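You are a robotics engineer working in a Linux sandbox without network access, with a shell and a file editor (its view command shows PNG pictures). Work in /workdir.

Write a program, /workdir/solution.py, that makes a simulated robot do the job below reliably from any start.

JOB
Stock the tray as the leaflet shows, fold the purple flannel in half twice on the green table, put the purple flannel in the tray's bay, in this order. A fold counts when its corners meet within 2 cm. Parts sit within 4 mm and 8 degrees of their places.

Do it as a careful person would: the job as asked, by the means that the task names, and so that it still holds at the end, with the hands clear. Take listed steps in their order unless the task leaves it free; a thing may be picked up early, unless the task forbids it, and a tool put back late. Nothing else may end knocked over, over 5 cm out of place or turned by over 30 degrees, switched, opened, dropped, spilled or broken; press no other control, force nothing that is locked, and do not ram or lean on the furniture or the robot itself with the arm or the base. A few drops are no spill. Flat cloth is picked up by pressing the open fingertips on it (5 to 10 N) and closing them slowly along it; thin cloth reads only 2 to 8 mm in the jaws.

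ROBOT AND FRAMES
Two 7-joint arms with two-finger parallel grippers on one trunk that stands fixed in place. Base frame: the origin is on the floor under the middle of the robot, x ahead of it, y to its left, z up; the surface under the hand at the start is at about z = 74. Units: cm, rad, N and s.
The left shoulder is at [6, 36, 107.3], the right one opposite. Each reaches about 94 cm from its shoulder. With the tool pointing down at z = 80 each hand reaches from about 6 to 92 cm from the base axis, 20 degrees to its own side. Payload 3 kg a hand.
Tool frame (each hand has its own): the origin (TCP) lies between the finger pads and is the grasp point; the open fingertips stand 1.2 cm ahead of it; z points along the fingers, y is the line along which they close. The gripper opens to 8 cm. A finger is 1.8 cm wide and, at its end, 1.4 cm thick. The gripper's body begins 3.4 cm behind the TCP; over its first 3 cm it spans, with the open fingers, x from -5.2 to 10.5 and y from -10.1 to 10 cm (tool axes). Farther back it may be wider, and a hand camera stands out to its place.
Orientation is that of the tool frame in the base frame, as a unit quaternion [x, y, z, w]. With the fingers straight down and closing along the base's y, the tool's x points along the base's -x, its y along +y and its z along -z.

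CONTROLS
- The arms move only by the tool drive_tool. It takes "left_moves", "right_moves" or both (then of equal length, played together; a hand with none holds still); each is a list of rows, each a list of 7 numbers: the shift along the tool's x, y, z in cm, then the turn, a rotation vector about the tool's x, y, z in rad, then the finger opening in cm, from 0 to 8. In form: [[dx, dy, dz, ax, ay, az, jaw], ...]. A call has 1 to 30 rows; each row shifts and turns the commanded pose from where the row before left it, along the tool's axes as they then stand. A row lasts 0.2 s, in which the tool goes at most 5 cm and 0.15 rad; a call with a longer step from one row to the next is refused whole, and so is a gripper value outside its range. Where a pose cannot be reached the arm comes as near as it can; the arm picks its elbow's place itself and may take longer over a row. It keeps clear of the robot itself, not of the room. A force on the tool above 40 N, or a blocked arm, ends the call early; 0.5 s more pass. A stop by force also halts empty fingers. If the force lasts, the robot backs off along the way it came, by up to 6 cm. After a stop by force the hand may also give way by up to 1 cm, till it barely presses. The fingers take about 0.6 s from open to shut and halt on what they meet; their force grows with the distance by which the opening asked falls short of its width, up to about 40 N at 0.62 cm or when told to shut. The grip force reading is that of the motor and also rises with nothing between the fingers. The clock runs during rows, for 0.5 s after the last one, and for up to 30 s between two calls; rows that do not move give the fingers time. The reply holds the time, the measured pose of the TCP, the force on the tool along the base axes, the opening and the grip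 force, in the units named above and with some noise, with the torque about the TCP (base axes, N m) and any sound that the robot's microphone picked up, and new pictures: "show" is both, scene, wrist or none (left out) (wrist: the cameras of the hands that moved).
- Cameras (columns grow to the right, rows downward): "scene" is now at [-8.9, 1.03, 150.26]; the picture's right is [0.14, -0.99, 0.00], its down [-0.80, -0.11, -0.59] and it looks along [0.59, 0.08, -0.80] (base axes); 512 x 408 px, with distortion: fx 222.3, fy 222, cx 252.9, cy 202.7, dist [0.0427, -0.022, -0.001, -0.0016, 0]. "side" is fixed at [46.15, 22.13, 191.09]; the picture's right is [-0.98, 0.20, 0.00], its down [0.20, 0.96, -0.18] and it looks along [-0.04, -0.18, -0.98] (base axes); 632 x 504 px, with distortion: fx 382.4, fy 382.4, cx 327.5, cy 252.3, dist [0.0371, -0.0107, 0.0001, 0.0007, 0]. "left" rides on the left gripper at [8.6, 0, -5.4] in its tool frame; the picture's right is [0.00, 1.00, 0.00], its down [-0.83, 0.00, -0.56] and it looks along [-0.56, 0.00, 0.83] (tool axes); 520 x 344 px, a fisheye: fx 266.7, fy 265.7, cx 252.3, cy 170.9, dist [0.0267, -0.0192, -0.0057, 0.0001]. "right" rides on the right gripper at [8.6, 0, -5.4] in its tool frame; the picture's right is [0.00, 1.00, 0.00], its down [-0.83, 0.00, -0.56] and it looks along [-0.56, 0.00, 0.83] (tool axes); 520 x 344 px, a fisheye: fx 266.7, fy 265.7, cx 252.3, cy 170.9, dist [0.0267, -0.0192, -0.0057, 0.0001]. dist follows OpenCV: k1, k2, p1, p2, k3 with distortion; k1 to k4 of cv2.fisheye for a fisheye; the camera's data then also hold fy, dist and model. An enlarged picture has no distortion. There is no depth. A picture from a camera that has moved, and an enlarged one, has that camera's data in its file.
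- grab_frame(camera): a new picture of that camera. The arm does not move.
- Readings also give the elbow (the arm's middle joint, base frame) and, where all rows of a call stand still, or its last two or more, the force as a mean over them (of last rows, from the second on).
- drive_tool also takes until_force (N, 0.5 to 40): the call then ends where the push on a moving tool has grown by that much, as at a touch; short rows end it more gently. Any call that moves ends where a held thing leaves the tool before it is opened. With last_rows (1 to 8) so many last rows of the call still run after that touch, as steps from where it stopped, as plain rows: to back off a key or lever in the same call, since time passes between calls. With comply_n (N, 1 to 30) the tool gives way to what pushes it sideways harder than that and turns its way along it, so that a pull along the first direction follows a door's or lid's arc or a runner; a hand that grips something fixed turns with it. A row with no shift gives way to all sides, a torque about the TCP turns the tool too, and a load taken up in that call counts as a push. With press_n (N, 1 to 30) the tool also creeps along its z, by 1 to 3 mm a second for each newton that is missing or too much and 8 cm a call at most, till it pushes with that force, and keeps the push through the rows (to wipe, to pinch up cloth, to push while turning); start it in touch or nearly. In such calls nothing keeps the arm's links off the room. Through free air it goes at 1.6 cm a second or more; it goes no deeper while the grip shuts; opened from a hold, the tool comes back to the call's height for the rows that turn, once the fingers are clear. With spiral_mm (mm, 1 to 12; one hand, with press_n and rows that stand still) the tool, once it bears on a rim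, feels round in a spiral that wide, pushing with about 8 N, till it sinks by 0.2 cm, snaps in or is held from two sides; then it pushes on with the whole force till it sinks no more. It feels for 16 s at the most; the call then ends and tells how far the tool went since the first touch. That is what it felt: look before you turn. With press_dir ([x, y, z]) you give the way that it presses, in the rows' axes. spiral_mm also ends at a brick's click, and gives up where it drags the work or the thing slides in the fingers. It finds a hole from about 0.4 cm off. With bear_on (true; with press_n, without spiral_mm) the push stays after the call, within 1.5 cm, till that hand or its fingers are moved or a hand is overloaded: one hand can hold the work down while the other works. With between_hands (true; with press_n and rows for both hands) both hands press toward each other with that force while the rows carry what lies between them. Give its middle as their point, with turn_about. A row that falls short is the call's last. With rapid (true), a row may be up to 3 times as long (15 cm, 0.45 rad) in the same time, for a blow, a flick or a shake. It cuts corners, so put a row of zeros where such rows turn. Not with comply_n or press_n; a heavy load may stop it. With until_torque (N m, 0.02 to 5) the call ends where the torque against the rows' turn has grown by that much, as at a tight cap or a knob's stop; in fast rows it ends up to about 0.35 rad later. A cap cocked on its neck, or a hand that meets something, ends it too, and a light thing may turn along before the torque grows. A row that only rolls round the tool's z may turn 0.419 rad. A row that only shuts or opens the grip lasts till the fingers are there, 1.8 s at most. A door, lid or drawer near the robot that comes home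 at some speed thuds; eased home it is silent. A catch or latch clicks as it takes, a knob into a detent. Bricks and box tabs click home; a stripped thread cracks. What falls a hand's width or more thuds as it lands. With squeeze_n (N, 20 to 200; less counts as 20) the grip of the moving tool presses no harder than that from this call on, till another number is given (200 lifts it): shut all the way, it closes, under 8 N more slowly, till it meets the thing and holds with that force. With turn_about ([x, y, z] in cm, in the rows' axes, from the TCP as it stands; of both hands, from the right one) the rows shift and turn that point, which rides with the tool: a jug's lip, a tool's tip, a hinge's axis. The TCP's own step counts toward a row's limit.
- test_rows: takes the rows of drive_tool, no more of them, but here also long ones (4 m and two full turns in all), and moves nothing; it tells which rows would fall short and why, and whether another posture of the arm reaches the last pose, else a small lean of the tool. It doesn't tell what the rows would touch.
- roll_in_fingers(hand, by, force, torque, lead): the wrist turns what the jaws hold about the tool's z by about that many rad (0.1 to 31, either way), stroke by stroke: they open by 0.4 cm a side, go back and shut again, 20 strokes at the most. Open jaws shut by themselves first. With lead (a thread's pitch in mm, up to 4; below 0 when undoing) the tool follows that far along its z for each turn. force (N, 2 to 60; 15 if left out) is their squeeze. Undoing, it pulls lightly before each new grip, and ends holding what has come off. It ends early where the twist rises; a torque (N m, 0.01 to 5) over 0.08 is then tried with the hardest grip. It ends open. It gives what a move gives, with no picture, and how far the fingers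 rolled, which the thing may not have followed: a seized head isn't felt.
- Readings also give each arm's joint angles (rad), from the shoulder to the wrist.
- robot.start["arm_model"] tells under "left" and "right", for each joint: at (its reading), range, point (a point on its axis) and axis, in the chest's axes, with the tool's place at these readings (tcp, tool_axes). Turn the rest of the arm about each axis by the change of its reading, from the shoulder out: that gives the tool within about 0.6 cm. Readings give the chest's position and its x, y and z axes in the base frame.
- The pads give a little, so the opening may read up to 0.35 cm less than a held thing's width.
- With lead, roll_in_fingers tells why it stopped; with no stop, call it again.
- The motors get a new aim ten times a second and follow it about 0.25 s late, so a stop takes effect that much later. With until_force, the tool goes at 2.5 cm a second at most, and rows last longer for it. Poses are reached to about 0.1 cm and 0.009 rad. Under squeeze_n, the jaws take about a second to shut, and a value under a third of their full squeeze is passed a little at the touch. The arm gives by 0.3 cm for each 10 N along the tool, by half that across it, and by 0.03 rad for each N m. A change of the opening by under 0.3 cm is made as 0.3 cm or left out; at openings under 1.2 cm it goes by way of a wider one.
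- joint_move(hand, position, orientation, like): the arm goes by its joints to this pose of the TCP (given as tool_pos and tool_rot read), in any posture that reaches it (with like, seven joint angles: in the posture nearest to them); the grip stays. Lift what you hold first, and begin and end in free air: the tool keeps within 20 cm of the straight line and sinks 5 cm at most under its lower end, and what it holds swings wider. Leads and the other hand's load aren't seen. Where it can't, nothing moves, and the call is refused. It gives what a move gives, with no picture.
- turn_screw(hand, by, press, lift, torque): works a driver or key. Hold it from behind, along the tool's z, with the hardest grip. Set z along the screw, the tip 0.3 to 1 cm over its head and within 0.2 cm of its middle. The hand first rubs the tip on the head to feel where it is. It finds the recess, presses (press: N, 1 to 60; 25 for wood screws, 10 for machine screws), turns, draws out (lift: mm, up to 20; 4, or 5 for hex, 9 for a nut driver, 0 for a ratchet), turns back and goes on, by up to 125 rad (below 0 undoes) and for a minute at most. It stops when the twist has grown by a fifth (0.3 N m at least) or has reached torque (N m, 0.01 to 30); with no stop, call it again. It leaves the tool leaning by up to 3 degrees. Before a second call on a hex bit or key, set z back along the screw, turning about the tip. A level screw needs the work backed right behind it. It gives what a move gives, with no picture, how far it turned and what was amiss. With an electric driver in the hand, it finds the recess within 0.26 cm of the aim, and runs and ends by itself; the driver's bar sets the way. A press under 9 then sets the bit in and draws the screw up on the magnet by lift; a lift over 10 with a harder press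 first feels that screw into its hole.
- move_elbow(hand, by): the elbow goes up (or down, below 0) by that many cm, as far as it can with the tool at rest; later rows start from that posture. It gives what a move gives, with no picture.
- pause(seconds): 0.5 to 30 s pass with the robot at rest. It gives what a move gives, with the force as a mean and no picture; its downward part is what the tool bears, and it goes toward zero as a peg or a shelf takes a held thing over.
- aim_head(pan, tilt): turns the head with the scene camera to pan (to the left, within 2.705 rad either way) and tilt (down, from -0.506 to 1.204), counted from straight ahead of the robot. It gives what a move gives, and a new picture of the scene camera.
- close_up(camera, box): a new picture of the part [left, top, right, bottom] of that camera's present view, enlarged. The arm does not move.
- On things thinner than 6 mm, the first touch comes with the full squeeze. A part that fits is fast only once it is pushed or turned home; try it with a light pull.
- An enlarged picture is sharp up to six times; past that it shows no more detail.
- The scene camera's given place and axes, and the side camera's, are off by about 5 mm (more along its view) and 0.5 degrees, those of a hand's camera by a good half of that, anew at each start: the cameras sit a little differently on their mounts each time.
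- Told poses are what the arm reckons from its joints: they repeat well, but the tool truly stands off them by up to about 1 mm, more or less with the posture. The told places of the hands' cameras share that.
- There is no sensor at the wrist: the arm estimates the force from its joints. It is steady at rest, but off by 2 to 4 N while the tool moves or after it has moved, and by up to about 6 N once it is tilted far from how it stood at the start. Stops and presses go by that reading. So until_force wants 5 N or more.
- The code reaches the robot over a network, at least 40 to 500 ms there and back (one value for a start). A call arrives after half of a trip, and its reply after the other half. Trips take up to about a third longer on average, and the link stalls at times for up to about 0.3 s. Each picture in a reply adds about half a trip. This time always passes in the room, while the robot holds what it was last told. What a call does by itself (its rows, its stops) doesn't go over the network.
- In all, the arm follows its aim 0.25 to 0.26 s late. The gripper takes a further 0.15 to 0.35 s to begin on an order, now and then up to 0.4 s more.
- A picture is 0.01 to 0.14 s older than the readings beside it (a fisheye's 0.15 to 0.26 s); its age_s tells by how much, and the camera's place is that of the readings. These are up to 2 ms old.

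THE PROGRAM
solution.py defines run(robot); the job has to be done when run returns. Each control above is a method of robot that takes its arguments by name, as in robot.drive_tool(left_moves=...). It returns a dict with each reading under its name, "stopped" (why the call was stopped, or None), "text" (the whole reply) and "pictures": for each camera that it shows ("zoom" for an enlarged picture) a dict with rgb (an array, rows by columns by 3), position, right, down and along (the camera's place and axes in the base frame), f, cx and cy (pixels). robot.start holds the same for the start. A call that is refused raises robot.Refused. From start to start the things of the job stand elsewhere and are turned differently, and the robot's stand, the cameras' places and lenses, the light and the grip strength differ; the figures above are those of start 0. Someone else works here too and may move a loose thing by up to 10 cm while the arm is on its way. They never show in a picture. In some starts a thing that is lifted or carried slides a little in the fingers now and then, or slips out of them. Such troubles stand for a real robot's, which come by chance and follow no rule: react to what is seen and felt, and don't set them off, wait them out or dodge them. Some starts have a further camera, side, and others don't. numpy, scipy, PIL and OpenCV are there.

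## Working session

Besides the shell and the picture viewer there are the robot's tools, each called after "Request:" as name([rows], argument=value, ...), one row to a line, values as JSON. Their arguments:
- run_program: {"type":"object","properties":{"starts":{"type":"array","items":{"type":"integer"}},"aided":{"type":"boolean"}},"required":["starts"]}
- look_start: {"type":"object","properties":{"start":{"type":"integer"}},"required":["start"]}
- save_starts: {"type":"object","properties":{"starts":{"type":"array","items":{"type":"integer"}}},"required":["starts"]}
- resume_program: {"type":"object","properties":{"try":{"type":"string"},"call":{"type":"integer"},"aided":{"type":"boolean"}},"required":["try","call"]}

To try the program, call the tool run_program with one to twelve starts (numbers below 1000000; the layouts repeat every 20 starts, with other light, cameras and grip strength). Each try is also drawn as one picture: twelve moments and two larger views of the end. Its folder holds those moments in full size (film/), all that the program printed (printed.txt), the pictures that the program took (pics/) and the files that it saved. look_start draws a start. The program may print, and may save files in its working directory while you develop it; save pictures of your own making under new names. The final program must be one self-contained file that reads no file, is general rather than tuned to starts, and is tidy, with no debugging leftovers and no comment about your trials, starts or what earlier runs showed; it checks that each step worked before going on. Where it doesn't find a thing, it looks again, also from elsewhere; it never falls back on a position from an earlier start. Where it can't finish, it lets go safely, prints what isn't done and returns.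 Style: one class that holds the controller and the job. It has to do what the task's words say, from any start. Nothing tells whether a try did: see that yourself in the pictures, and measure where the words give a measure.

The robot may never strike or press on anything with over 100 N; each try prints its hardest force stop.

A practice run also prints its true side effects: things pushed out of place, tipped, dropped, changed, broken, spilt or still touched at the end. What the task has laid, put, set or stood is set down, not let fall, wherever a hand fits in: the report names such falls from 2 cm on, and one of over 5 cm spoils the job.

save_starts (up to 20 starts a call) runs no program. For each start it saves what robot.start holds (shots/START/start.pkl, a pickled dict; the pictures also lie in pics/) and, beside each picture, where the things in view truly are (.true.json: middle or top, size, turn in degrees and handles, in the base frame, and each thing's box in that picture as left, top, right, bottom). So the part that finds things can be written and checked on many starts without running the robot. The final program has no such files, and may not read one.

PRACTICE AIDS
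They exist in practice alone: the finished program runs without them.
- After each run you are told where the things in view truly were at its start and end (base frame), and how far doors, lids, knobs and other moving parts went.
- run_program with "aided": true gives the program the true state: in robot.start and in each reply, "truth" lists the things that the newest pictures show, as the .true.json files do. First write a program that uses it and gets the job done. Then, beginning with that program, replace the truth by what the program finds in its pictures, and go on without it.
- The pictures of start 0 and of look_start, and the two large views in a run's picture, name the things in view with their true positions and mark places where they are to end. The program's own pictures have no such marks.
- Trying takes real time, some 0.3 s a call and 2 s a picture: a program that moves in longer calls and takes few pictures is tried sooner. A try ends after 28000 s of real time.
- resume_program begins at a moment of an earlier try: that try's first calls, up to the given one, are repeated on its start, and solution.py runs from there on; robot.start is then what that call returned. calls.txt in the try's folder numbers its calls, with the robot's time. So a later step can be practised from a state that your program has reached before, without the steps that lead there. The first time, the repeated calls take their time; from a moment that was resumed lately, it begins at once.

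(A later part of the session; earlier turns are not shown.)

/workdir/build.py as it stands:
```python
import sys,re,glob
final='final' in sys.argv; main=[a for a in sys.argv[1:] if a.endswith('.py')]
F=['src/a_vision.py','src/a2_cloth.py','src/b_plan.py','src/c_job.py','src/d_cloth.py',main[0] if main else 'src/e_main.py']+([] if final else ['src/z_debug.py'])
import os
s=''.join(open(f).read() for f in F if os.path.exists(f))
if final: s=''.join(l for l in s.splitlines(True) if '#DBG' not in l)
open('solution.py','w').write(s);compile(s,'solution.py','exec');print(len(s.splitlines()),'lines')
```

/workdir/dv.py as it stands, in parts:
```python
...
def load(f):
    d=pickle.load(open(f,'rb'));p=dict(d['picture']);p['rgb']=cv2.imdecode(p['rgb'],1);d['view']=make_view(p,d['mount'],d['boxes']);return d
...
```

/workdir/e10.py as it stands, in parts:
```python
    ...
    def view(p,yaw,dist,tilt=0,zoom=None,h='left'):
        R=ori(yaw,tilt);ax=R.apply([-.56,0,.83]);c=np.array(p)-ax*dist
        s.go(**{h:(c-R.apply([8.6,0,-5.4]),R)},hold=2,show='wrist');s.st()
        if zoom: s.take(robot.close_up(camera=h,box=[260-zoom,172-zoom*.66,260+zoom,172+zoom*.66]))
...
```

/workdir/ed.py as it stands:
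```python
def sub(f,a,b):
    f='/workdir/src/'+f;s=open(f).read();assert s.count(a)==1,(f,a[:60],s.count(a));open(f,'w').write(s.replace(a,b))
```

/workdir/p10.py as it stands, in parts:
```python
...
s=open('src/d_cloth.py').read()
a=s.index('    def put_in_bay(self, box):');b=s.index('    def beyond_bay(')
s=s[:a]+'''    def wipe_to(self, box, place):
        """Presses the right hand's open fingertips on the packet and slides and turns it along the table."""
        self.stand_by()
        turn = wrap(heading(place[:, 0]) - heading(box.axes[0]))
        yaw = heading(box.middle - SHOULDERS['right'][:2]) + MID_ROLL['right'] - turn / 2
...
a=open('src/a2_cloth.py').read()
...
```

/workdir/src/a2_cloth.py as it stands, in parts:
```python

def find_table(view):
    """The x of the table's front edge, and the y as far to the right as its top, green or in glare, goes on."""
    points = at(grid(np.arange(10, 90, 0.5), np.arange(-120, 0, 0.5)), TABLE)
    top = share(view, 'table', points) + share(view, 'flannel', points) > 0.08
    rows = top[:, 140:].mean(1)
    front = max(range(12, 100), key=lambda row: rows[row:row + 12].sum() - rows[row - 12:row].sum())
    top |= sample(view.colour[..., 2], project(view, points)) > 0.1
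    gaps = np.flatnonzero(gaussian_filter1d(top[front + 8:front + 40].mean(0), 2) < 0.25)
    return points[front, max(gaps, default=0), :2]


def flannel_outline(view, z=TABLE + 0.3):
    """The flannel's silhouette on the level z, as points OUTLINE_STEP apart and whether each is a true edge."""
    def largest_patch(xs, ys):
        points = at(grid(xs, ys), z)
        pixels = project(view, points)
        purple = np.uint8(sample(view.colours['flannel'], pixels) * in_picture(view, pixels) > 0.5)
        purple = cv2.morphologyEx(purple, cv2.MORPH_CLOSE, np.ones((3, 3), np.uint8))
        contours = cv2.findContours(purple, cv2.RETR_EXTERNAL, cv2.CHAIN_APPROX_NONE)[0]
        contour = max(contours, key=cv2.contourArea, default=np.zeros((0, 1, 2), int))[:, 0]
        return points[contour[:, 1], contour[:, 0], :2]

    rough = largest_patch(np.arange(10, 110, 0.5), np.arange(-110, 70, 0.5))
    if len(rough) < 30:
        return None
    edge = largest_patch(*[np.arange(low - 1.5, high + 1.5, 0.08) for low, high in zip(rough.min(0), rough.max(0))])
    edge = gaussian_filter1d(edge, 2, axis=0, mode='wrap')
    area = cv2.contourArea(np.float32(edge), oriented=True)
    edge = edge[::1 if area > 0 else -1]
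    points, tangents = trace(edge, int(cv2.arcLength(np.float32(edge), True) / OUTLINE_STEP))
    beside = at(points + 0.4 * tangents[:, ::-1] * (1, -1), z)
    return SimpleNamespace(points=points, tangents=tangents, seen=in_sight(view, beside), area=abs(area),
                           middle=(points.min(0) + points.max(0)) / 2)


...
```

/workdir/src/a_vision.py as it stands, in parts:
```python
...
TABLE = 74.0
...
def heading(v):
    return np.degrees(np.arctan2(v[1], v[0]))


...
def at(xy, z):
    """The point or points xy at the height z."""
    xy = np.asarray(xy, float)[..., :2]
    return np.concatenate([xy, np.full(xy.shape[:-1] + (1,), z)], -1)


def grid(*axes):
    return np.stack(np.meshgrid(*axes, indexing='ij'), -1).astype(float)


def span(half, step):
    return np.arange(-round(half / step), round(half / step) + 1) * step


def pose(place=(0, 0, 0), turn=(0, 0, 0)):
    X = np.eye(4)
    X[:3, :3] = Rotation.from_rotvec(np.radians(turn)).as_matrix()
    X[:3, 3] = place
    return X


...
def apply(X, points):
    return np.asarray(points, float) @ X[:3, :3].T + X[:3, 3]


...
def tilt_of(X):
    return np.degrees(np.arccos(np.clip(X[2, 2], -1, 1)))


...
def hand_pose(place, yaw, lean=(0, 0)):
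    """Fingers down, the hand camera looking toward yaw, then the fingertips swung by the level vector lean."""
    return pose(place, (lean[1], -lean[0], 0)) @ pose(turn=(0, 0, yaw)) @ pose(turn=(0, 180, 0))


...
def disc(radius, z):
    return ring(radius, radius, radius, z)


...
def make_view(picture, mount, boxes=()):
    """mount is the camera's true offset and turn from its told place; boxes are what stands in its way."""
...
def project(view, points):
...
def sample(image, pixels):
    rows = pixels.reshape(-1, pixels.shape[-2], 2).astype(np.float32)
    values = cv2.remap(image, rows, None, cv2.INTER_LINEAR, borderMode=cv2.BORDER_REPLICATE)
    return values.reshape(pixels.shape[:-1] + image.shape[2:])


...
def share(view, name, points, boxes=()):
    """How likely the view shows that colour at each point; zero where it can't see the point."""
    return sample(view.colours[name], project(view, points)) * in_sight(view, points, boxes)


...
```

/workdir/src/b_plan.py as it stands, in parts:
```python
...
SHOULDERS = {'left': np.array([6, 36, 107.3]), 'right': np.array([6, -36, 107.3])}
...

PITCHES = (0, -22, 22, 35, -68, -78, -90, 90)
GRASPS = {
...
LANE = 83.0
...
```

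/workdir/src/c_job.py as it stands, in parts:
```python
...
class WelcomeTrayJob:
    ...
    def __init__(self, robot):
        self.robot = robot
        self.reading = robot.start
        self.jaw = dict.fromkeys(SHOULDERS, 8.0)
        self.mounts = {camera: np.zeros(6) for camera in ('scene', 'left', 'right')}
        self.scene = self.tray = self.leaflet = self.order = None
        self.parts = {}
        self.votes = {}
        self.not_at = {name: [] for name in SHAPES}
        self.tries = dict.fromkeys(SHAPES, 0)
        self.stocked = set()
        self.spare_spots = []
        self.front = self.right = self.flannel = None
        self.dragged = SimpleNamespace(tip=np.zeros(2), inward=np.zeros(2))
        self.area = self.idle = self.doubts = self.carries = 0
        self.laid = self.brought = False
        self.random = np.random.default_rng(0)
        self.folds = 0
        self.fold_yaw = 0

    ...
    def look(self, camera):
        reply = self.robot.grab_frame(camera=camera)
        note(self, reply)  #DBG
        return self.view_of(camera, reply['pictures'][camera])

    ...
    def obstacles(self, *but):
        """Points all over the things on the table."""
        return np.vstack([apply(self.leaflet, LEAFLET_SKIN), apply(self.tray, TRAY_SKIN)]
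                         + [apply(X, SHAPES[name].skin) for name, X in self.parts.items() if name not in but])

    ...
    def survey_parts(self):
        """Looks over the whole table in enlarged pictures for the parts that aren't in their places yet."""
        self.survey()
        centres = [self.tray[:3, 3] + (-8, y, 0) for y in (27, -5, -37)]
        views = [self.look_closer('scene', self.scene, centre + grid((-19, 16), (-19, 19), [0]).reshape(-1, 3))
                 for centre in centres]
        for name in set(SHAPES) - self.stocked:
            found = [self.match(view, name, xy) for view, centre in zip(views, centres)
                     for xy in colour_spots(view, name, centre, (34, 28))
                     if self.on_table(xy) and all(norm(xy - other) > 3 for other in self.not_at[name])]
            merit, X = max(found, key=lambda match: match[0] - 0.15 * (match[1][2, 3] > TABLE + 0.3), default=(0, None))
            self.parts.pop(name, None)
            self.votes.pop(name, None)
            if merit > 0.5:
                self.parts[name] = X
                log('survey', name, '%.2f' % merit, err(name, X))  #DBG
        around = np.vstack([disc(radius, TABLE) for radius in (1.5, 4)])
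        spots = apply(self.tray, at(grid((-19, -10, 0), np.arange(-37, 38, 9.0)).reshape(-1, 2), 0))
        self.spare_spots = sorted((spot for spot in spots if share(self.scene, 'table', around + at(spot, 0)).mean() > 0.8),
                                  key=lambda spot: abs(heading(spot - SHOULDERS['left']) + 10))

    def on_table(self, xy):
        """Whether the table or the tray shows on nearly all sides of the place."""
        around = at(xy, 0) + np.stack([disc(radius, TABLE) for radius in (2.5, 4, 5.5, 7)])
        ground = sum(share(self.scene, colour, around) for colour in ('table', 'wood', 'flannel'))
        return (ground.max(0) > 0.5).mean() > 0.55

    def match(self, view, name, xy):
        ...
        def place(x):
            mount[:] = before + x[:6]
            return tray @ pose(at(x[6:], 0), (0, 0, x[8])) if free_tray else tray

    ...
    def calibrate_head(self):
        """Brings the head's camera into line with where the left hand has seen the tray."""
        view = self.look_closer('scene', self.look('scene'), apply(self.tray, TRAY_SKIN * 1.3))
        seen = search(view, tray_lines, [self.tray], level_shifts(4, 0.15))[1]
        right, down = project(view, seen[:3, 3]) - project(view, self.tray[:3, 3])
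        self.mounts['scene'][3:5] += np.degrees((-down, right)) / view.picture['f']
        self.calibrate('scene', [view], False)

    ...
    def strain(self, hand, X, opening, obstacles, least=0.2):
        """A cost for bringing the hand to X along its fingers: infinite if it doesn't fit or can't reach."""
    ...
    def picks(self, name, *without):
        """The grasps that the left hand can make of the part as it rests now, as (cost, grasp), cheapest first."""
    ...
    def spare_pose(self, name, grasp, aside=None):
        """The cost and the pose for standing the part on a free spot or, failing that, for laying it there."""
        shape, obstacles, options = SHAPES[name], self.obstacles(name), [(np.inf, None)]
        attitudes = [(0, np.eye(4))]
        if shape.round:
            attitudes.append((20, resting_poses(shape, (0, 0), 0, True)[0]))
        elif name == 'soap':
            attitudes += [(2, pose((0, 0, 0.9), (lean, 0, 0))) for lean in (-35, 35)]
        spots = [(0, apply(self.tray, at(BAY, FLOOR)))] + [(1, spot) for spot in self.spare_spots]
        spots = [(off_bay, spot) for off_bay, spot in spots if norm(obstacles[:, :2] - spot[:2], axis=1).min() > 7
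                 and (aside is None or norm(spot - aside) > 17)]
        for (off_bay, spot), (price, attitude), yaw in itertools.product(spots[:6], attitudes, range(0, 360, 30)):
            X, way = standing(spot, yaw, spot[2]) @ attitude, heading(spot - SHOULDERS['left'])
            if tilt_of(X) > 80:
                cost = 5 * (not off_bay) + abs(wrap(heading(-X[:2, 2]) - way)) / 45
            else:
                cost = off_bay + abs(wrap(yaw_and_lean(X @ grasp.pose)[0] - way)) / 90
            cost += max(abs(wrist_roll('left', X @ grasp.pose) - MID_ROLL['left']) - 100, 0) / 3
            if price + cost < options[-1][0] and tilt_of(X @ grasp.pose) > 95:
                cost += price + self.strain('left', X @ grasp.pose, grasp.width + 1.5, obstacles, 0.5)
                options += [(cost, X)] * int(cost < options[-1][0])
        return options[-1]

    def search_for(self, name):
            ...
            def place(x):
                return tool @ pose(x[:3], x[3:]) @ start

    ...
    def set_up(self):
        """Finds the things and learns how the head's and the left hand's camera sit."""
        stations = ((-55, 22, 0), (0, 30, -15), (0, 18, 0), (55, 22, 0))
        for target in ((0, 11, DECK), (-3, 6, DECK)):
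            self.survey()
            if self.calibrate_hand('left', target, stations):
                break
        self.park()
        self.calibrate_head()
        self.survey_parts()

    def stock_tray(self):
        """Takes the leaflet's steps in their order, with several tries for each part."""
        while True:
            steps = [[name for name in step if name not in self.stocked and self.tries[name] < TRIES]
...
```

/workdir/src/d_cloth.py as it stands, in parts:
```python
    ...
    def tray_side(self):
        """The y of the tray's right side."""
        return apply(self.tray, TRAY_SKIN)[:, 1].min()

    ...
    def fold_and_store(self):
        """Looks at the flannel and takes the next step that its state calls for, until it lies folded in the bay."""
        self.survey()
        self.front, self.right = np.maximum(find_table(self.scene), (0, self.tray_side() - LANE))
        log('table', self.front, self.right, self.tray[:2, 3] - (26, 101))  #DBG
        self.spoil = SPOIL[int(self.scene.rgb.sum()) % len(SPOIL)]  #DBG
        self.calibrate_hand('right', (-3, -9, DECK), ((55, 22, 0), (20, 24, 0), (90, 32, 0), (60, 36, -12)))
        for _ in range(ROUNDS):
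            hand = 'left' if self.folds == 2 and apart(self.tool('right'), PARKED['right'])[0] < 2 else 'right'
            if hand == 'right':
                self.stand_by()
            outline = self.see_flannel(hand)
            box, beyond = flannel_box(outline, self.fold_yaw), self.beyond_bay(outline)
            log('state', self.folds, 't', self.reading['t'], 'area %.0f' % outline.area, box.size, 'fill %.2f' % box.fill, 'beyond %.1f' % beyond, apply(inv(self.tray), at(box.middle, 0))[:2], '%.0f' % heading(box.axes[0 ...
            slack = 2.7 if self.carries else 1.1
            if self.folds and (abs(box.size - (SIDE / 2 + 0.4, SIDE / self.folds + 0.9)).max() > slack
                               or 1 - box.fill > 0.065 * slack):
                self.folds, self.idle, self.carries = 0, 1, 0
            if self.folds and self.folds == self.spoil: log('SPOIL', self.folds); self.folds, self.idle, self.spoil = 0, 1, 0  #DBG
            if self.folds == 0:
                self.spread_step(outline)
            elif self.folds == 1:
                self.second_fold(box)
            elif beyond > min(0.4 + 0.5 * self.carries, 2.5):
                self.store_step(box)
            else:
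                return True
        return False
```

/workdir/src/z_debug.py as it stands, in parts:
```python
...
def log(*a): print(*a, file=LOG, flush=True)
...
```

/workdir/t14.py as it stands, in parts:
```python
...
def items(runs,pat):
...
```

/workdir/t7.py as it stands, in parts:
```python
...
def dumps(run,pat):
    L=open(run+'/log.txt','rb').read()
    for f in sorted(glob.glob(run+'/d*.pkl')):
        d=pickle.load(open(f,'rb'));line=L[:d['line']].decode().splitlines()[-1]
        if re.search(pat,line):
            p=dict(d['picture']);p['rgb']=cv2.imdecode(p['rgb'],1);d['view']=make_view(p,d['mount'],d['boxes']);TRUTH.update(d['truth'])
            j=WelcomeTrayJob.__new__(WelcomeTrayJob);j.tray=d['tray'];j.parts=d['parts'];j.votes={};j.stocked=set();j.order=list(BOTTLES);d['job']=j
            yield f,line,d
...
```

```bash
cd /workdir; cat dv.py; python3 dv.py runs/042_start150 'held 0.7[05] 0.(43|68)|held 0.71 0.83' 4
```

```text
# view dumps: python3 dv.py run_dir 'regex' [max] -> v/a.png ; draws model lines
import sys,pickle,glob,re,cv2,numpy as np
src=open('src/a_vision.py').read()+(open('src/a2_cloth.py').read() if glob.glob('src/a2_cloth.py') else '')+open('src/b_plan.py').read();exec(src)
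def load(f):
    d=pickle.load(open(f,'rb'));p=dict(d['picture']);p['rgb']=cv2.imdecode(p['rgb'],1);d['view']=make_view(p,d['mount'],d['boxes']);return d
def draw(d,z=1.5):
    v=d['view'];im=cv2.resize(v.rgb,None,fx=z,fy=z,interpolation=cv2.INTER_CUBIC)
    if d['X'] is not None and (d['name'] in SHAPES or d['name']=='tray'):
        L=tray_lines if d['name']=='tray' else part_lines(SHAPES[d['name']])
        P=apply(d['X'],L(v,d['X'])[0]);s=in_sight(v,P)
        for q,ok in zip(project(v,P),s): cv2.circle(im,tuple(int(t) for t in (q+.5)*z),1,(255,0,0) if ok else (0,0,255),-1)
    return im
if __name__=='__main__':
    run=sys.argv[1];L=open(run+'/log.txt','rb').read();out=[]
    for f in sorted(glob.glob(run+'/d*.pkl')):
        n=pickle.load(open(f,'rb'))['line'];line=L[:n].decode().splitlines()[-1]
        if re.search(sys.argv[2],line+' '+f[-8:]):
            print(f[-8:],line[:100]);im=draw(load(f),1.2);cv2.putText(im,f[-8:-4],(5,20),0,.6,(255,255,0),2);out.append(im)
            if len(out)>=(int(sys.argv[3]) if len(sys.argv)>3 else 4): break
    while len(out)%2: out.append(out[0]*0)
    cv2.imwrite('v/a.png',np.vstack([np.hstack(out[i:i+2]) for i in range(0,len(out),2)])[...,::-1])
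d027.pkl   held 0.71 0.83 0.85 dev [ 0.01 -0.02 -0.07][-0.  0.  1.] E[0.08 0.07 0.14] y0 t0/0
d028.pkl   held 0.70 0.43 0.66 dev [-0.34  0.11  1.87][  1. -16.   3.] E[0.48 0.61 0.13] y8 t16/5
d030.pkl   held 0.75 0.68 0.37 dev [-0.01  0.01 -0.02][ 0.  0. -1.] E[ 0.41  0.61 -0.11] y8 t0/15
```

View /workdir/v/a.png

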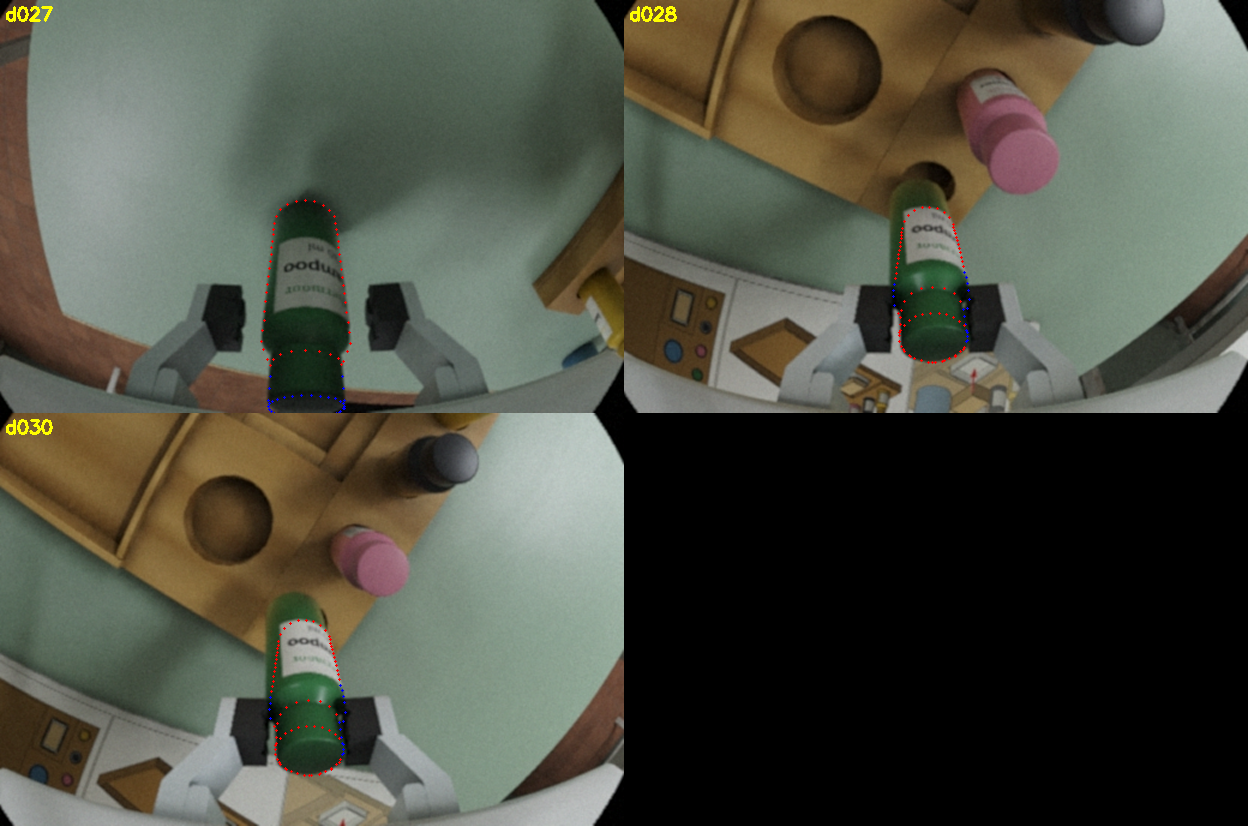

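```bash
cd /workdir; sed -n 398,470p src/a_vision.py; cat > t38.py <<'E'
exec(open('t7.py').read().split("if __name__")[0])
for f,line,d in dumps('runs/042_start150','sight green 0.73 E\[0.01 0.03 0.03\]'):
    j=d['job']; j.leaflet=pose((200,0,0)); j.reading={'left_tool_pos':d['tool']['left'][:3,3],'left_tool_rot':Rotation.from_matrix(d['tool']['left'][:3,:3]).as_quat()}
    spots = apply(j.tray, at(grid((-19, -10, 0), np.arange(-37, 38, 9.0)).reshape(-1, 2), 0))
    print(j.tray[:3,3],{n:X[:3,3].round(1) for n,X in j.parts.items()}, j.parts['green'][:3,2])
    ob=j.obstacles('green')
    j.spare_spots=sorted(spots,key=lambda spot: abs(heading(spot - SHOULDERS['left']) + 10))
    print([s[:2].round().tolist() for s in j.spare_spots if norm(ob[:,:2]-s[:2],axis=1).min()>7])
    for c,g in j.picks('green')[:12]:
        cc,X=j.spare_pose('green',g); print('%.1f'%c,g.pitch,g.pose[:3,3].round(1),g.opening,'%.1f'%cc,None if X is None else (X[:3,3].round(1),round(tilt_of(X))))
    break
E
python3 t38.py
```

```text
def part_lines(shape, label=False):
    """The lines function of a part: its outline, the rims that face the eye and perhaps its label's edges."""
    def lines(view, X):
        eye = apply(inv(X), view.eye)
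        look = unit(shape.middle - eye)
        plane = np.linalg.svd(look[None])[2][1:]

        def flat(points):
            return ((points - eye) @ plane.T / ((points - eye) @ look)[:, None] * 1000).astype(np.float32)

        found, nearer = [], []
        for piece in sorted(shape.pieces, key=lambda piece: norm(piece.mean(0) - eye)):
            hull = piece[cv2.convexHull(flat(piece), returnPoints=False).ravel()]
            points, tangents = trace(hull, int(np.clip(8 * np.ptp(piece, axis=0).max(), 24, 56)))
            free = [all(cv2.pointPolygonTest(other, tuple(map(float, p)), False) < 0 for other in nearer)
                    for p in flat(points)]
            found.append((points[free], tangents[free]))
            nearer.append(flat(hull))
        found += [trace(rim, 28) for rim in shape.rims if eye[2] > rim[0, 2] + 0.5]
        if label:
            arc = LABEL_RADIUS * bearing(np.linspace(-LABEL_ARC, LABEL_ARC, 20)).T
            points, tangents = trace(np.vstack([at(arc, LABEL_LOW), at(arc[::-1], LABEL_HIGH)]), 60)
            facing = (unit(points[:, :2]) * unit(eye[:2] - points[:, :2])).sum(1) > 0.35
            found.append((points[facing], tangents[facing]))
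        return joined(found)
    return lines


def tray_lines(view, X):
    return TRAY_EDGES


def label_votes(view, X, boxes=()):
    """For each whole degree, how well the view agrees with the label of the bottle at X facing that way."""
    angles = np.arange(360.0)
    around = LABEL_RADIUS * bearing(angles).T

    def band(heights):
        points = apply(X, np.stack([at(around, z) for z in heights]))
        return np.median(sample(view.tone, project(view, points)), axis=0), in_sight(view, points, boxes).all(0)

    (paper, paper_seen), (bare, bare_seen) = band(np.linspace(4.4, 5.3, 10)), band(np.linspace(5.68, 5.9, 3))
    rays = apply(inv(X), view.eye) - at(around, 5)
    toward = (unit(around) * rays[:, :2]).sum(1)
    seen = paper_seen & bare_seen & (toward > 0.35 * norm(rays[:, :2], axis=1)) & (toward > 0.2 * norm(rays, axis=1))
    if not seen.any():
        return np.zeros(len(angles))
    contrast = (paper - bare).max(1) + 0.6 * np.ptp(np.log(paper / bare), axis=1)
    vote = np.clip(2 * contrast / max(0.1, 0.5 * np.percentile(contrast[seen], 90)) - 2, -1, 1) * seen
    return np.where(abs(wrap(angles[:, None] - angles)) < LABEL_ARC, 1, -1) @ vote


def label_turn(votes):
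    """The turn that the votes ask for, and how far off it may be."""
    likely = np.flatnonzero(votes >= votes.max() - 4)
    turn = heading(bearing(likely).sum(1))
    return turn, abs(wrap(likely - turn)).max()


def resting_poses(shape, xy, z, fallen):
    """The ways in which a part can rest with its middle over xy."""
    if not fallen:
        return [standing(xy, yaw, z) for yaw in ([0] if shape.round else range(0, 180, 10))]
    if shape.round:
        return [standing(xy, yaw, z + shape.half[1]) @ pose(turn=(0, 90, 0)) @ pose(-shape.middle)
                for yaw in range(0, 360, 12)]
    return [standing(xy, yaw, z + shape.half[1]) @ pose(turn=(90, 0, 0)) @ pose(-shape.middle)
            for yaw in range(0, 180, 10)]


def colour_spots(view, name, centre, half, boxes=()):
    """Places on the table, best first, where the view shows a patch of that part's colour and size."""
    shape, cell = SHAPES[name], 0.4
[60.45 27.14 74.  ] {'tumbler': array([41.8, 23. , 74. ]), 'dish': array([40.1, 11.6, 74. ]), 'soap': array([ 53. , -13.3,  74. ]), 'yellow': array([52.3, 42.2, 74.6]), 'black': array([57.7, 42.2, 74.6]), 'pink': array([63.1, 42.3, 74.6]), 'green': array([64.1, -3.2, 75.3])} [-0.85  0.53  0.  ]
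[[41.0, 35.0], [61.0, 17.0], [41.0, 44.0], [61.0, -1.0], [60.0, 53.0], [51.0, -1.0], [50.0, 53.0], [60.0, 62.0], [41.0, 53.0], [42.0, -1.0], [50.0, 62.0], [42.0, -10.0], [41.0, 62.0]]
2.0 -90 [-0.4  0.   5.3] 4.2 20.5 (array([64.1, -2.9, 75.3]), 90)
2.6 90 [-0.4  0.   5.3] 4.2 21.3 (array([64.6, -0.9, 75.3]), 90)
3.9 -68 [-0.4  0.   1.4] 3.2 20.6 (array([64.1, -2.9, 75.3]), 90)
4.0 -90 [-0.4  0.   1.3] 3.2 20.5 (array([64.1, -2.9, 75.3]), 90)
4.0 -90 [-0.4  0.   3.3] 3.2 20.5 (array([64.1, -2.9, 75.3]), 90)
4.0 -90 [-0.4  0.   5.3] 3.2 20.5 (array([64.1, -2.9, 75.3]), 90)
4.4 65 [-0.4  0.   1.5] 3.2 21.4 (array([62.3, 56.6, 75.3]), 90)
4.5 65 [-0.4  0.   3.5] 3.2 21.8 (array([64.1,  1.1, 75.3]), 90)
4.6 90 [-0.4  0.   1.3] 3.2 21.2 (array([62.3, 56.6, 75.3]), 90)
4.6 65 [-0.4  0.   5.5] 3.2 21.6 (array([64.6, -0.9, 75.3]), 90)
4.6 90 [-0.4  0.   3.3] 3.2 21.3 (array([62.3, 56.6, 75.3]), 90)
4.6 90 [-0.4  0.   5.3] 3.2 21.3 (array([64.6, -0.9, 75.3]), 90)/workdir/t38.py:2: SyntaxWarning: invalid escape sequence '\['
  for f,line,d in dumps('runs/042_start150','sight green 0.73 E\[0.01 0.03 0.03\]'):
```

```bash
cd /workdir; cat runs/042_start143/pics/005_scene.json | head -c 700; echo; cat > t39.py <<'E'
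exec(open('t7.py').read().split("if __name__")[0])
import json
from PIL import Image
rows=[];ims=[]
for run in sorted(glob.glob('runs/04[0-2]_start*')):
    fs=sorted(glob.glob(run+'/pics/*_scene.png'))
    f=fs[3] if len(fs)>3 else fs[-1]
    p=json.load(open(f[:-4]+'.json'));p['rgb']=np.array(Image.open(f).convert('RGB'))
    for k in ('position','right','down','along'):p[k]=np.array(p[k])
    p.setdefault('f',p.get('fx'))
    v=make_view(p,np.zeros(6))
    d=pickle.load(open(sorted(glob.glob(run+'/d*.pkl'))[0],'rb'));tr=d['tray']
    ft=find_table(v)
    print(run[5:],'front err %.1f right %.1f'%(ft[0]-tr[0,3]+26,ft[1]-tr[1,3]))
    if run[-3:] in('143','148'):
        P=at(grid(np.arange(110,5,-.25),np.arange(100,-100,-.25)),TABLE)
        im=sample(v.rgb,project(v,P));t=share(v,'table',P)
        ims+= [im,np.uint8(np.stack([t,share(v,'wood',P),sample(v.colour[...,2],project(v,P))>0.1],-1)*255)]
cv2.imwrite('v/a.png',np.vstack([np.hstack(ims[:2]),np.hstack(ims[2:])])[...,::-1])
E
python3 t39.py | column -c 200
```

```text
{"position": [-8.54, 0.79, 150.7], "right": [0.1, -0.995, 0.0], "down": [-0.7657, -0.077, -0.6385], "along": [0.6353, 0.0638, -0.7696], "f": 268.4, "cx": 252.9, "cy": 202.7, "fy": 268.1, "dist": [0.0427, -0.022, -0.001, -0.0016, 0], "model": "radial", "age_s": 0.043}bash: column: command not found
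Exception ignored on flushing sys.stdout:
BrokenPipeError: [Errno 32] Broken pipe
```

View /workdir/v/a.png

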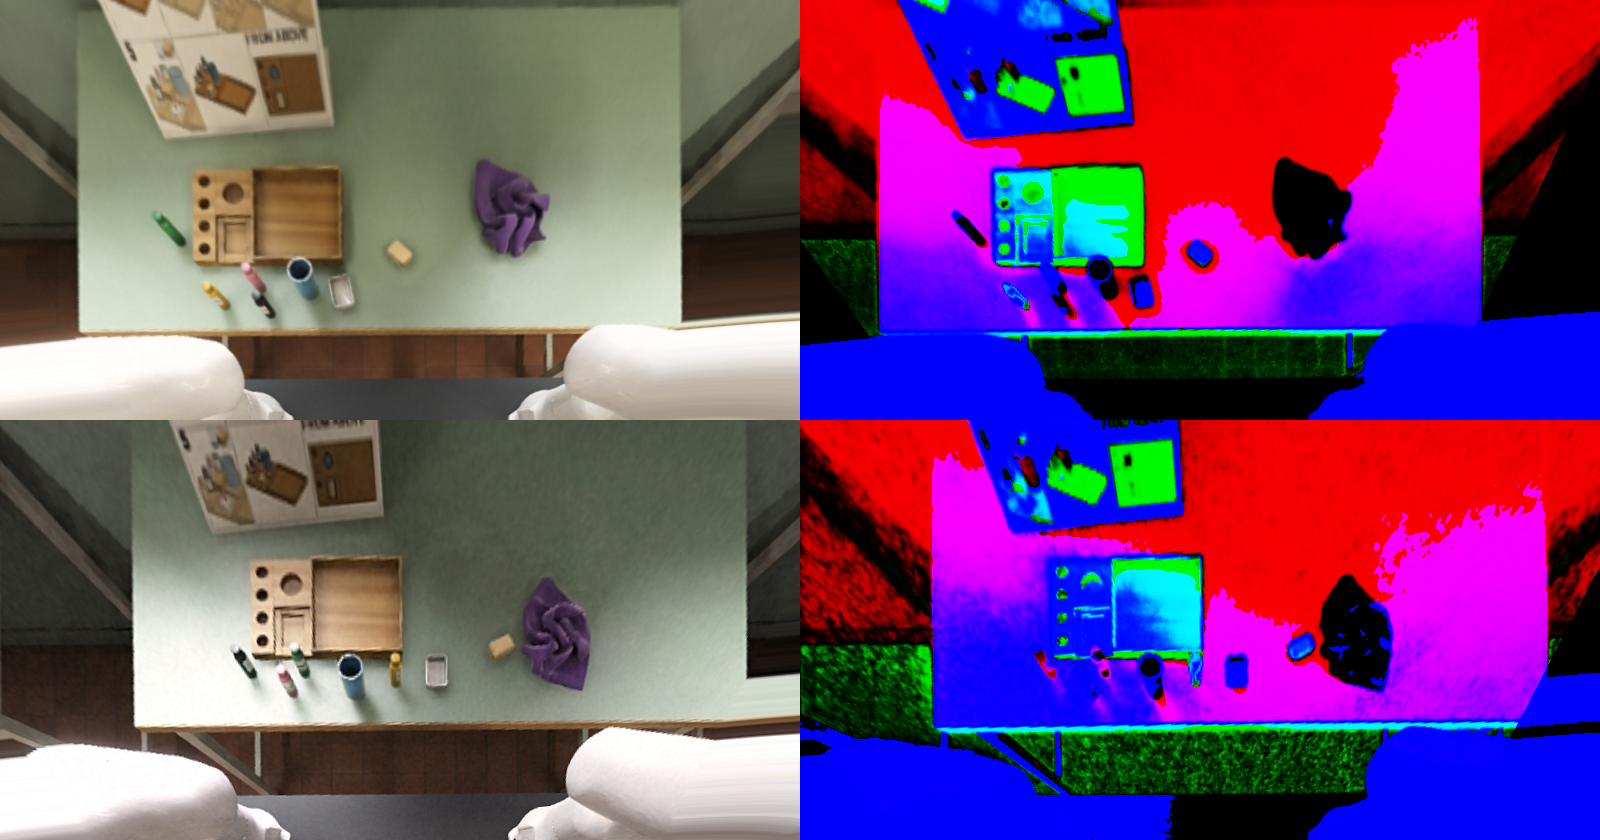

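```bash
cd /workdir; cp -r src src_bak9; cat ed.py; cat > e13.py <<'E'
from ed import sub
s=open('src/a2_cloth.py').read()
a=s.index('def find_table'); b=s.index('def flannel_outline')
s=s[:a]+'''def table_top(view, points):
    """At which of the points the view shows the table's top, green or in glare."""
    return (share(view, 'table', points) > 0.08) | (sample(view.colour[..., 2], project(view, points)) > 0.1)


def find_table(view):
    """The x of the table's front edge, and the y to which its top goes on to the right and to the left."""
    points = at(grid(np.arange(10, 90, 0.5), span(120, 0.5)), TABLE)
    flannel, ys = share(view, 'flannel', points) > 0.08, points[0, :, 1]
    rows = (flannel | (share(view, 'table', points) > 0.08))[:, abs(ys + 20) < 25].mean(1)
    front = max(range(12, 100), key=lambda row: rows[row:row + 12].sum() - rows[row - 12:row].sum())
    top = flannel | table_top(view, points)
    gaps = ys[gaussian_filter1d(top[front + 4:front + 32].mean(0), 2) < 0.2]
    return points[front, 0, 0], max(gaps[gaps < -20], default=ys[0]), min(gaps[gaps > 50], default=ys[-1])


'''+s[b:]
open('src/a2_cloth.py','w').write(s)
E
python3 e13.py; python3 build.py m_sq.py; cat > t39.py <<'E'
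exec(open('t7.py').read().split("if __name__")[0])
import json
from PIL import Image
rows=[]
for run in sorted(glob.glob('runs/03[3-9]_start*')+glob.glob('runs/04[0-2]_start*')):
    fs=sorted(glob.glob(run+'/pics/*_scene.png'))
    ds=sorted(glob.glob(run+'/d*.pkl'))
    if len(fs)<4 or not ds: continue
    f=fs[3]
    p=json.load(open(f[:-4]+'.json'));p['rgb']=np.array(Image.open(f).convert('RGB'))
    for k in ('position','right','down','along'):p[k]=np.array(p[k])
    v=make_view(p,np.zeros(6))
    d=pickle.load(open(ds[0],'rb'));tr=d['tray']
    ft=find_table(v)
    rows.append('%s:%.1f/%.0f/%.0f'%(run[14:],ft[0]-tr[0,3]+26,ft[1]-tr[1,3],ft[2]-tr[1,3]))
print(' '.join(rows))
E
python3 t39.py
```

```text
def sub(f,a,b):
    f='/workdir/src/'+f;s=open(f).read();assert s.count(a)==1,(f,a[:60],s.count(a));open(f,'w').write(s.replace(a,b))
2089 lines
77:-0.1/-142/74 83:0.5/-110/35 120:-1.0/-104/49 86:-1.1/-102/51 87:0.2/-104/49 88:-1.0/-105/49 89:-1.1/-103/49 90:-1.0/-103/51 91:-0.9/-103/49 92:0.5/-104/49 93:-0.9/-105/49 94:-0.4/-137/50 95:-0.5/-105/50 96:0.5/-147/53 121:-1.4/-102/52 122:-0.6/-105/49 123:-1.0/-103/50 124:-0.5/-102/50 126:0.4/-104/49 128:-1.0/-137/48 131:-1.0/-104/49 134:-1.0/-137/49 135:-0.5/-132/50 97:0.5/-100/50 98:-1.4/-102/50 99:-1.4/-142/49 125:0.1/-104/49 127:-1.0/-104/51 129:0.1/-103/50 130:-0.5/-103/52 132:-1.4/-137/50 133:-0.5/-104/51 136:0.6/-104/51 137:1.1/-106/50 138:-0.4/-147/49 139:0.5/-104/51 140:0.1/-137/49 141:0.1/-104/49 142:-0.4/-101/51 143:-1.0/-104/49 144:-0.5/-101/50 145:-0.5/-102/51 146:-1.0/-102/49 147:-0.5/-147/49 148:0.5/-137/51 149:0.1/-105/50 150:-1.0/-104/48 151:1.5/-137/50 152:-0.5/-137/49 153:-0.9/-104/50
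```

```bash
cd /workdir; cat > t40.py <<'E'
exec(open('t7.py').read().split("if __name__")[0])
import json
from PIL import Image
ims=[]
for run in glob.glob('runs/03[3-9]_start77')+glob.glob('runs/03[3-9]_start83'):
    fs=sorted(glob.glob(run+'/pics/*_scene.png'));f=fs[3];print(f)
    p=json.load(open(f[:-4]+'.json'));p['rgb']=np.array(Image.open(f).convert('RGB'))
    for k in ('position','right','down','along'):p[k]=np.array(p[k])
    v=make_view(p,np.zeros(6))
    P=at(grid(np.arange(90,5,-.3),np.arange(100,-100,-.3)),TABLE)
    im=sample(v.rgb,project(v,P));t=share(v,'table',P)
    ims+= [im,np.uint8(np.stack([t,share(v,'wood',P),sample(v.colour[...,2],project(v,P))>0.1],-1)*255)]
cv2.imwrite('v/a.png',np.vstack([np.hstack(ims[:2]),np.hstack(ims[2:4])])[...,::-1])
E
python3 t40.py
```

```text
Traceback (most recent call last):
  File "/workdir/t40.py", line 6, in <module>
    fs=sorted(glob.glob(run+'/pics/*_scene.png'));f=fs[3];print(f)
                                                    ~~^^^
IndexError: list index out of range
```

View /workdir/v/a.png

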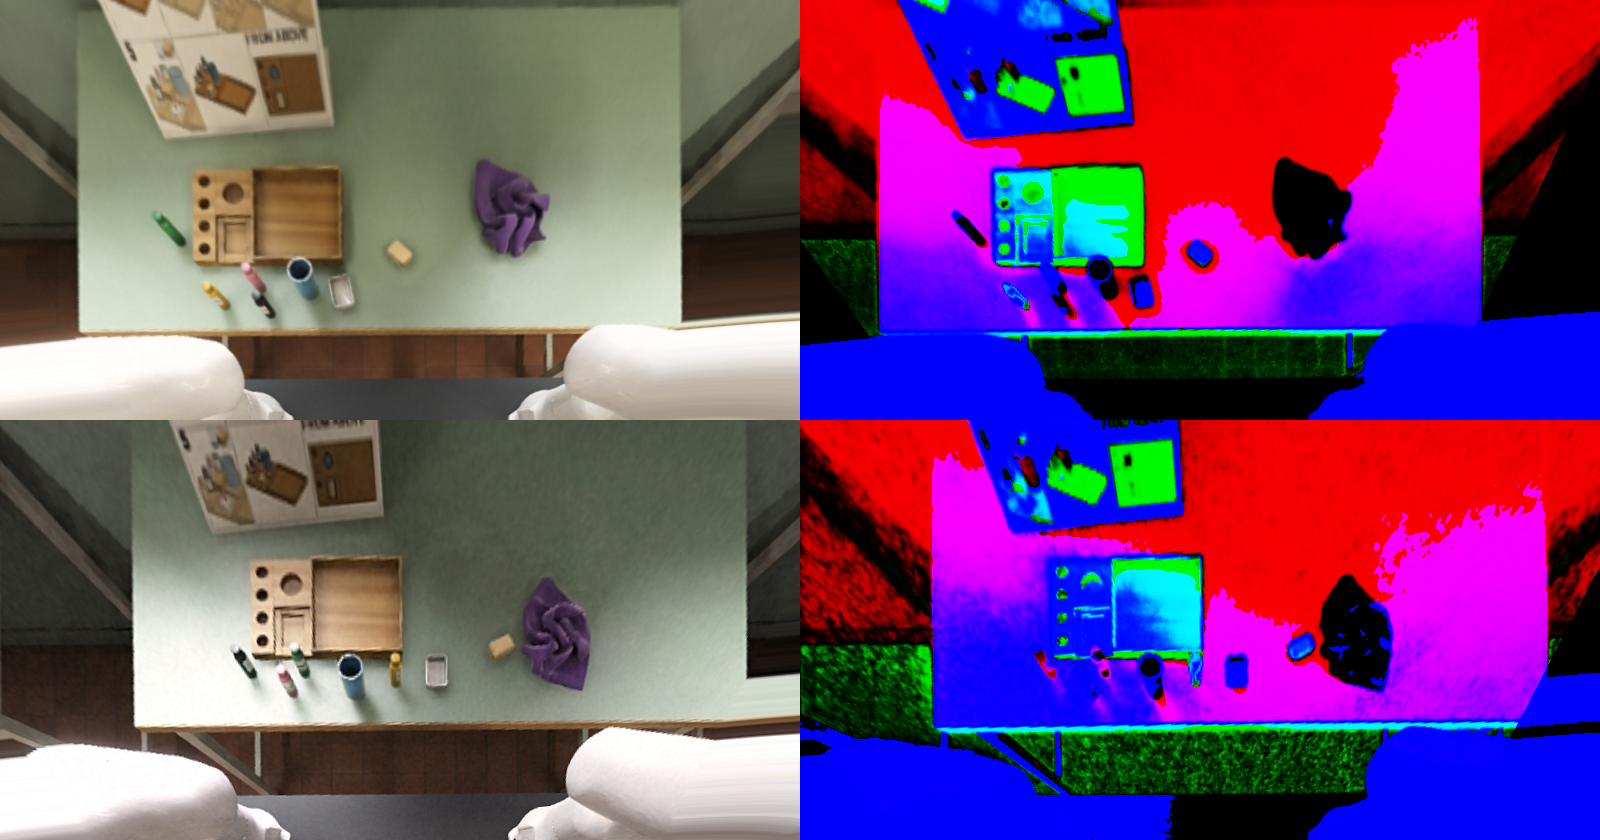

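```bash
cd /workdir; sed -i "s|;f=fs\[3\];print(f)|\n    if len(fs)<4: continue\n    f=fs[3];print(f)|" t40.py; python3 t40.py
```

```text
runs/033_start77/pics/307_scene.png
runs/034_start83/pics/348_scene.png
```

View /workdir/v/a.png

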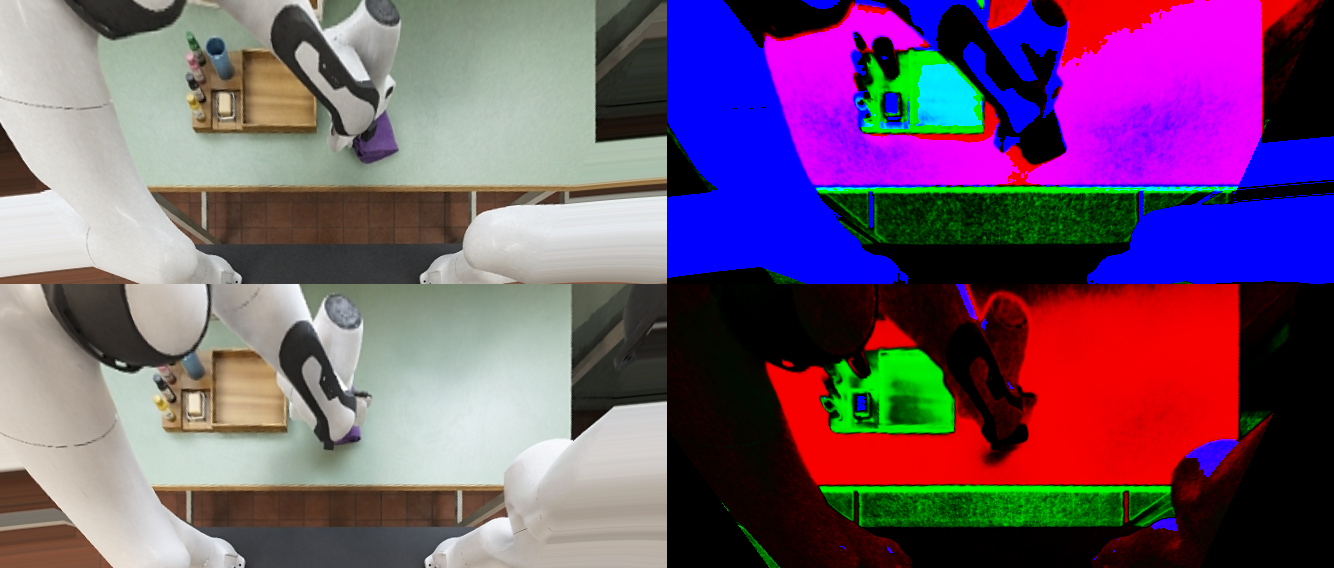

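```bash
cd /workdir; cat > e14.py <<'E'
from ed import sub
sub('c_job.py','''        """Whether the table or the tray shows on nearly all sides of the place."""
        around = at(xy, 0) + np.stack([disc(radius, TABLE) for radius in (2.5, 4, 5.5, 7)])
        ground = sum(share(self.scene, colour, around) for colour in ('table', 'wood', 'flannel'))
        return (ground.max(0) > 0.5).mean() > 0.55
''','''        return xy[0] > self.front + margin and xy[1] < self.left - margin
''')
sub('c_job.py','def on_table(self, xy):','def on_table(self, xy, margin=0):')
sub('c_job.py','''        self.spare_spots = sorted((spot for spot in spots if share(self.scene, 'table', around + at(spot, 0)).mean() > 0.8),
                                  key=lambda spot: abs(heading(spot - SHOULDERS['left']) + 10))
''','''        self.spare_spots = [spot for spot in sorted(spots, key=lambda spot: abs(heading(spot - SHOULDERS['left']) + 10))
                            if self.on_table(spot, 5) and table_top(self.scene, around + at(spot, 0)).mean() > 0.8]
''')
sub('c_job.py','self.front = self.right = self.flannel = None','self.front = self.right = self.left = self.flannel = None')
sub('c_job.py','''        self.calibrate_head()
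        self.survey_parts()
''','''        self.calibrate_head()
        self.front, right, self.left = find_table(self.look('scene'))
        self.right = max(right, self.tray_side() - LANE)
        log('table', self.front, self.right, self.left, self.tray[:2, 3] - (26, 101))  #DBG
        self.survey_parts()
''')
sub('d_cloth.py','''        self.front, self.right = np.maximum(find_table(self.scene), (0, self.tray_side() - LANE))
        log('table', self.front, self.right, self.tray[:2, 3] - (26, 101))  #DBG
''','')
sub('c_job.py','''itertools.product(spots[:6], attitudes, range(0, 360, 30)):''','''itertools.product(spots[:8], attitudes, range(0, 360, 30)):''')
sub('c_job.py','''                cost += price + self.strain('left', X @ grasp.pose, grasp.width + 1.5, obstacles, 0.5)
''','''                cost += price + self.strain('left', X @ grasp.pose, grasp.width + 1.5, obstacles, 0.5)
                if tilt_of(X) > 80:
                    cost += min(self.strain('left', X @ RAISING_GRASP, grasp.opening, obstacles, 0.8), 15)
''')
sub('b_plan.py','''PITCHES = (0, -22''','''RAISING_GRASP = hand_pose((0.4, 0, 5.5), 180, (68, 0))
PITCHES = (0, -22''')
E
python3 e14.py; python3 build.py m_sq.py; python3 t38.py 2>&1 | head -7;  cat t36.py t37.py | head -40
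```

```text
2090 lines
/workdir/t38.py:2: SyntaxWarning: invalid escape sequence '\['
  for f,line,d in dumps('runs/042_start150','sight green 0.73 E\[0.01 0.03 0.03\]'):
[60.45 27.14 74.  ] {'tumbler': array([41.8, 23. , 74. ]), 'dish': array([40.1, 11.6, 74. ]), 'soap': array([ 53. , -13.3,  74. ]), 'yellow': array([52.3, 42.2, 74.6]), 'black': array([57.7, 42.2, 74.6]), 'pink': array([63.1, 42.3, 74.6]), 'green': array([64.1, -3.2, 75.3])} [-0.85  0.53  0.  ]
[[41.0, 35.0], [61.0, 17.0], [41.0, 44.0], [61.0, -1.0], [60.0, 53.0], [51.0, -1.0], [50.0, 53.0], [60.0, 62.0], [41.0, 53.0], [42.0, -1.0], [50.0, 62.0], [42.0, -10.0], [41.0, 62.0]]
2.0 -90 [-0.4  0.   5.3] 4.2 35.5 (array([64.1, -2.9, 75.3]), 90)
2.6 90 [-0.4  0.   5.3] 4.2 36.3 (array([64.6, -0.9, 75.3]), 90)
3.9 -68 [-0.4  0.   1.4] 3.2 35.6 (array([64.1, -2.9, 75.3]), 90)
from t35 import *
out=[]
for name,v,tr in cases():
    if re.search('030_start(76|80|84)|035_start94|shots/116|035_start87',name):
        im=v.rgb.copy()
        for q in project(v,at(np.array([(tr[0]-26,tr[1]-101),(tr[0]-6,tr[1]-101),(tr[0]+14,tr[1]-101),(tr[0]-26,tr[1]-61)]),TABLE)): cv2.circle(im,tuple(int(t) for t in q),2,(255,0,0),-1)
        out.append(im)
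        P=at(np.array([(tr[0]-16,y) for y in np.arange(tr[1]-50,tr[1]-115,-8)]),TABLE);print(name,sample(v.colour,project(v,P)[None])[0].round(2).tolist())
cv2.imwrite('v/a.png',np.vstack([np.hstack(out[:3]),np.hstack(out[3:6])])[...,::-1])
import sys;sys.argv=['x']
exec(open('t7.py').read().split("if __name__")[0])
import time
for run in ['runs/035_start88','runs/035_start86','runs/035_start90','runs/035_start93']:
    n=0;T=0
    for f,line,d in dumps(run,'^  sight'):
        j=d['job'];n+=1
        if n>25: break
        j.stocked={k for k,X in j.parts.items() if j.over_tray(X[:2,3])}
        t=time.time();j.sight_neighbours(d['name'],d['view']);T+=time.time()-t
    print(run,n,T/n)
```

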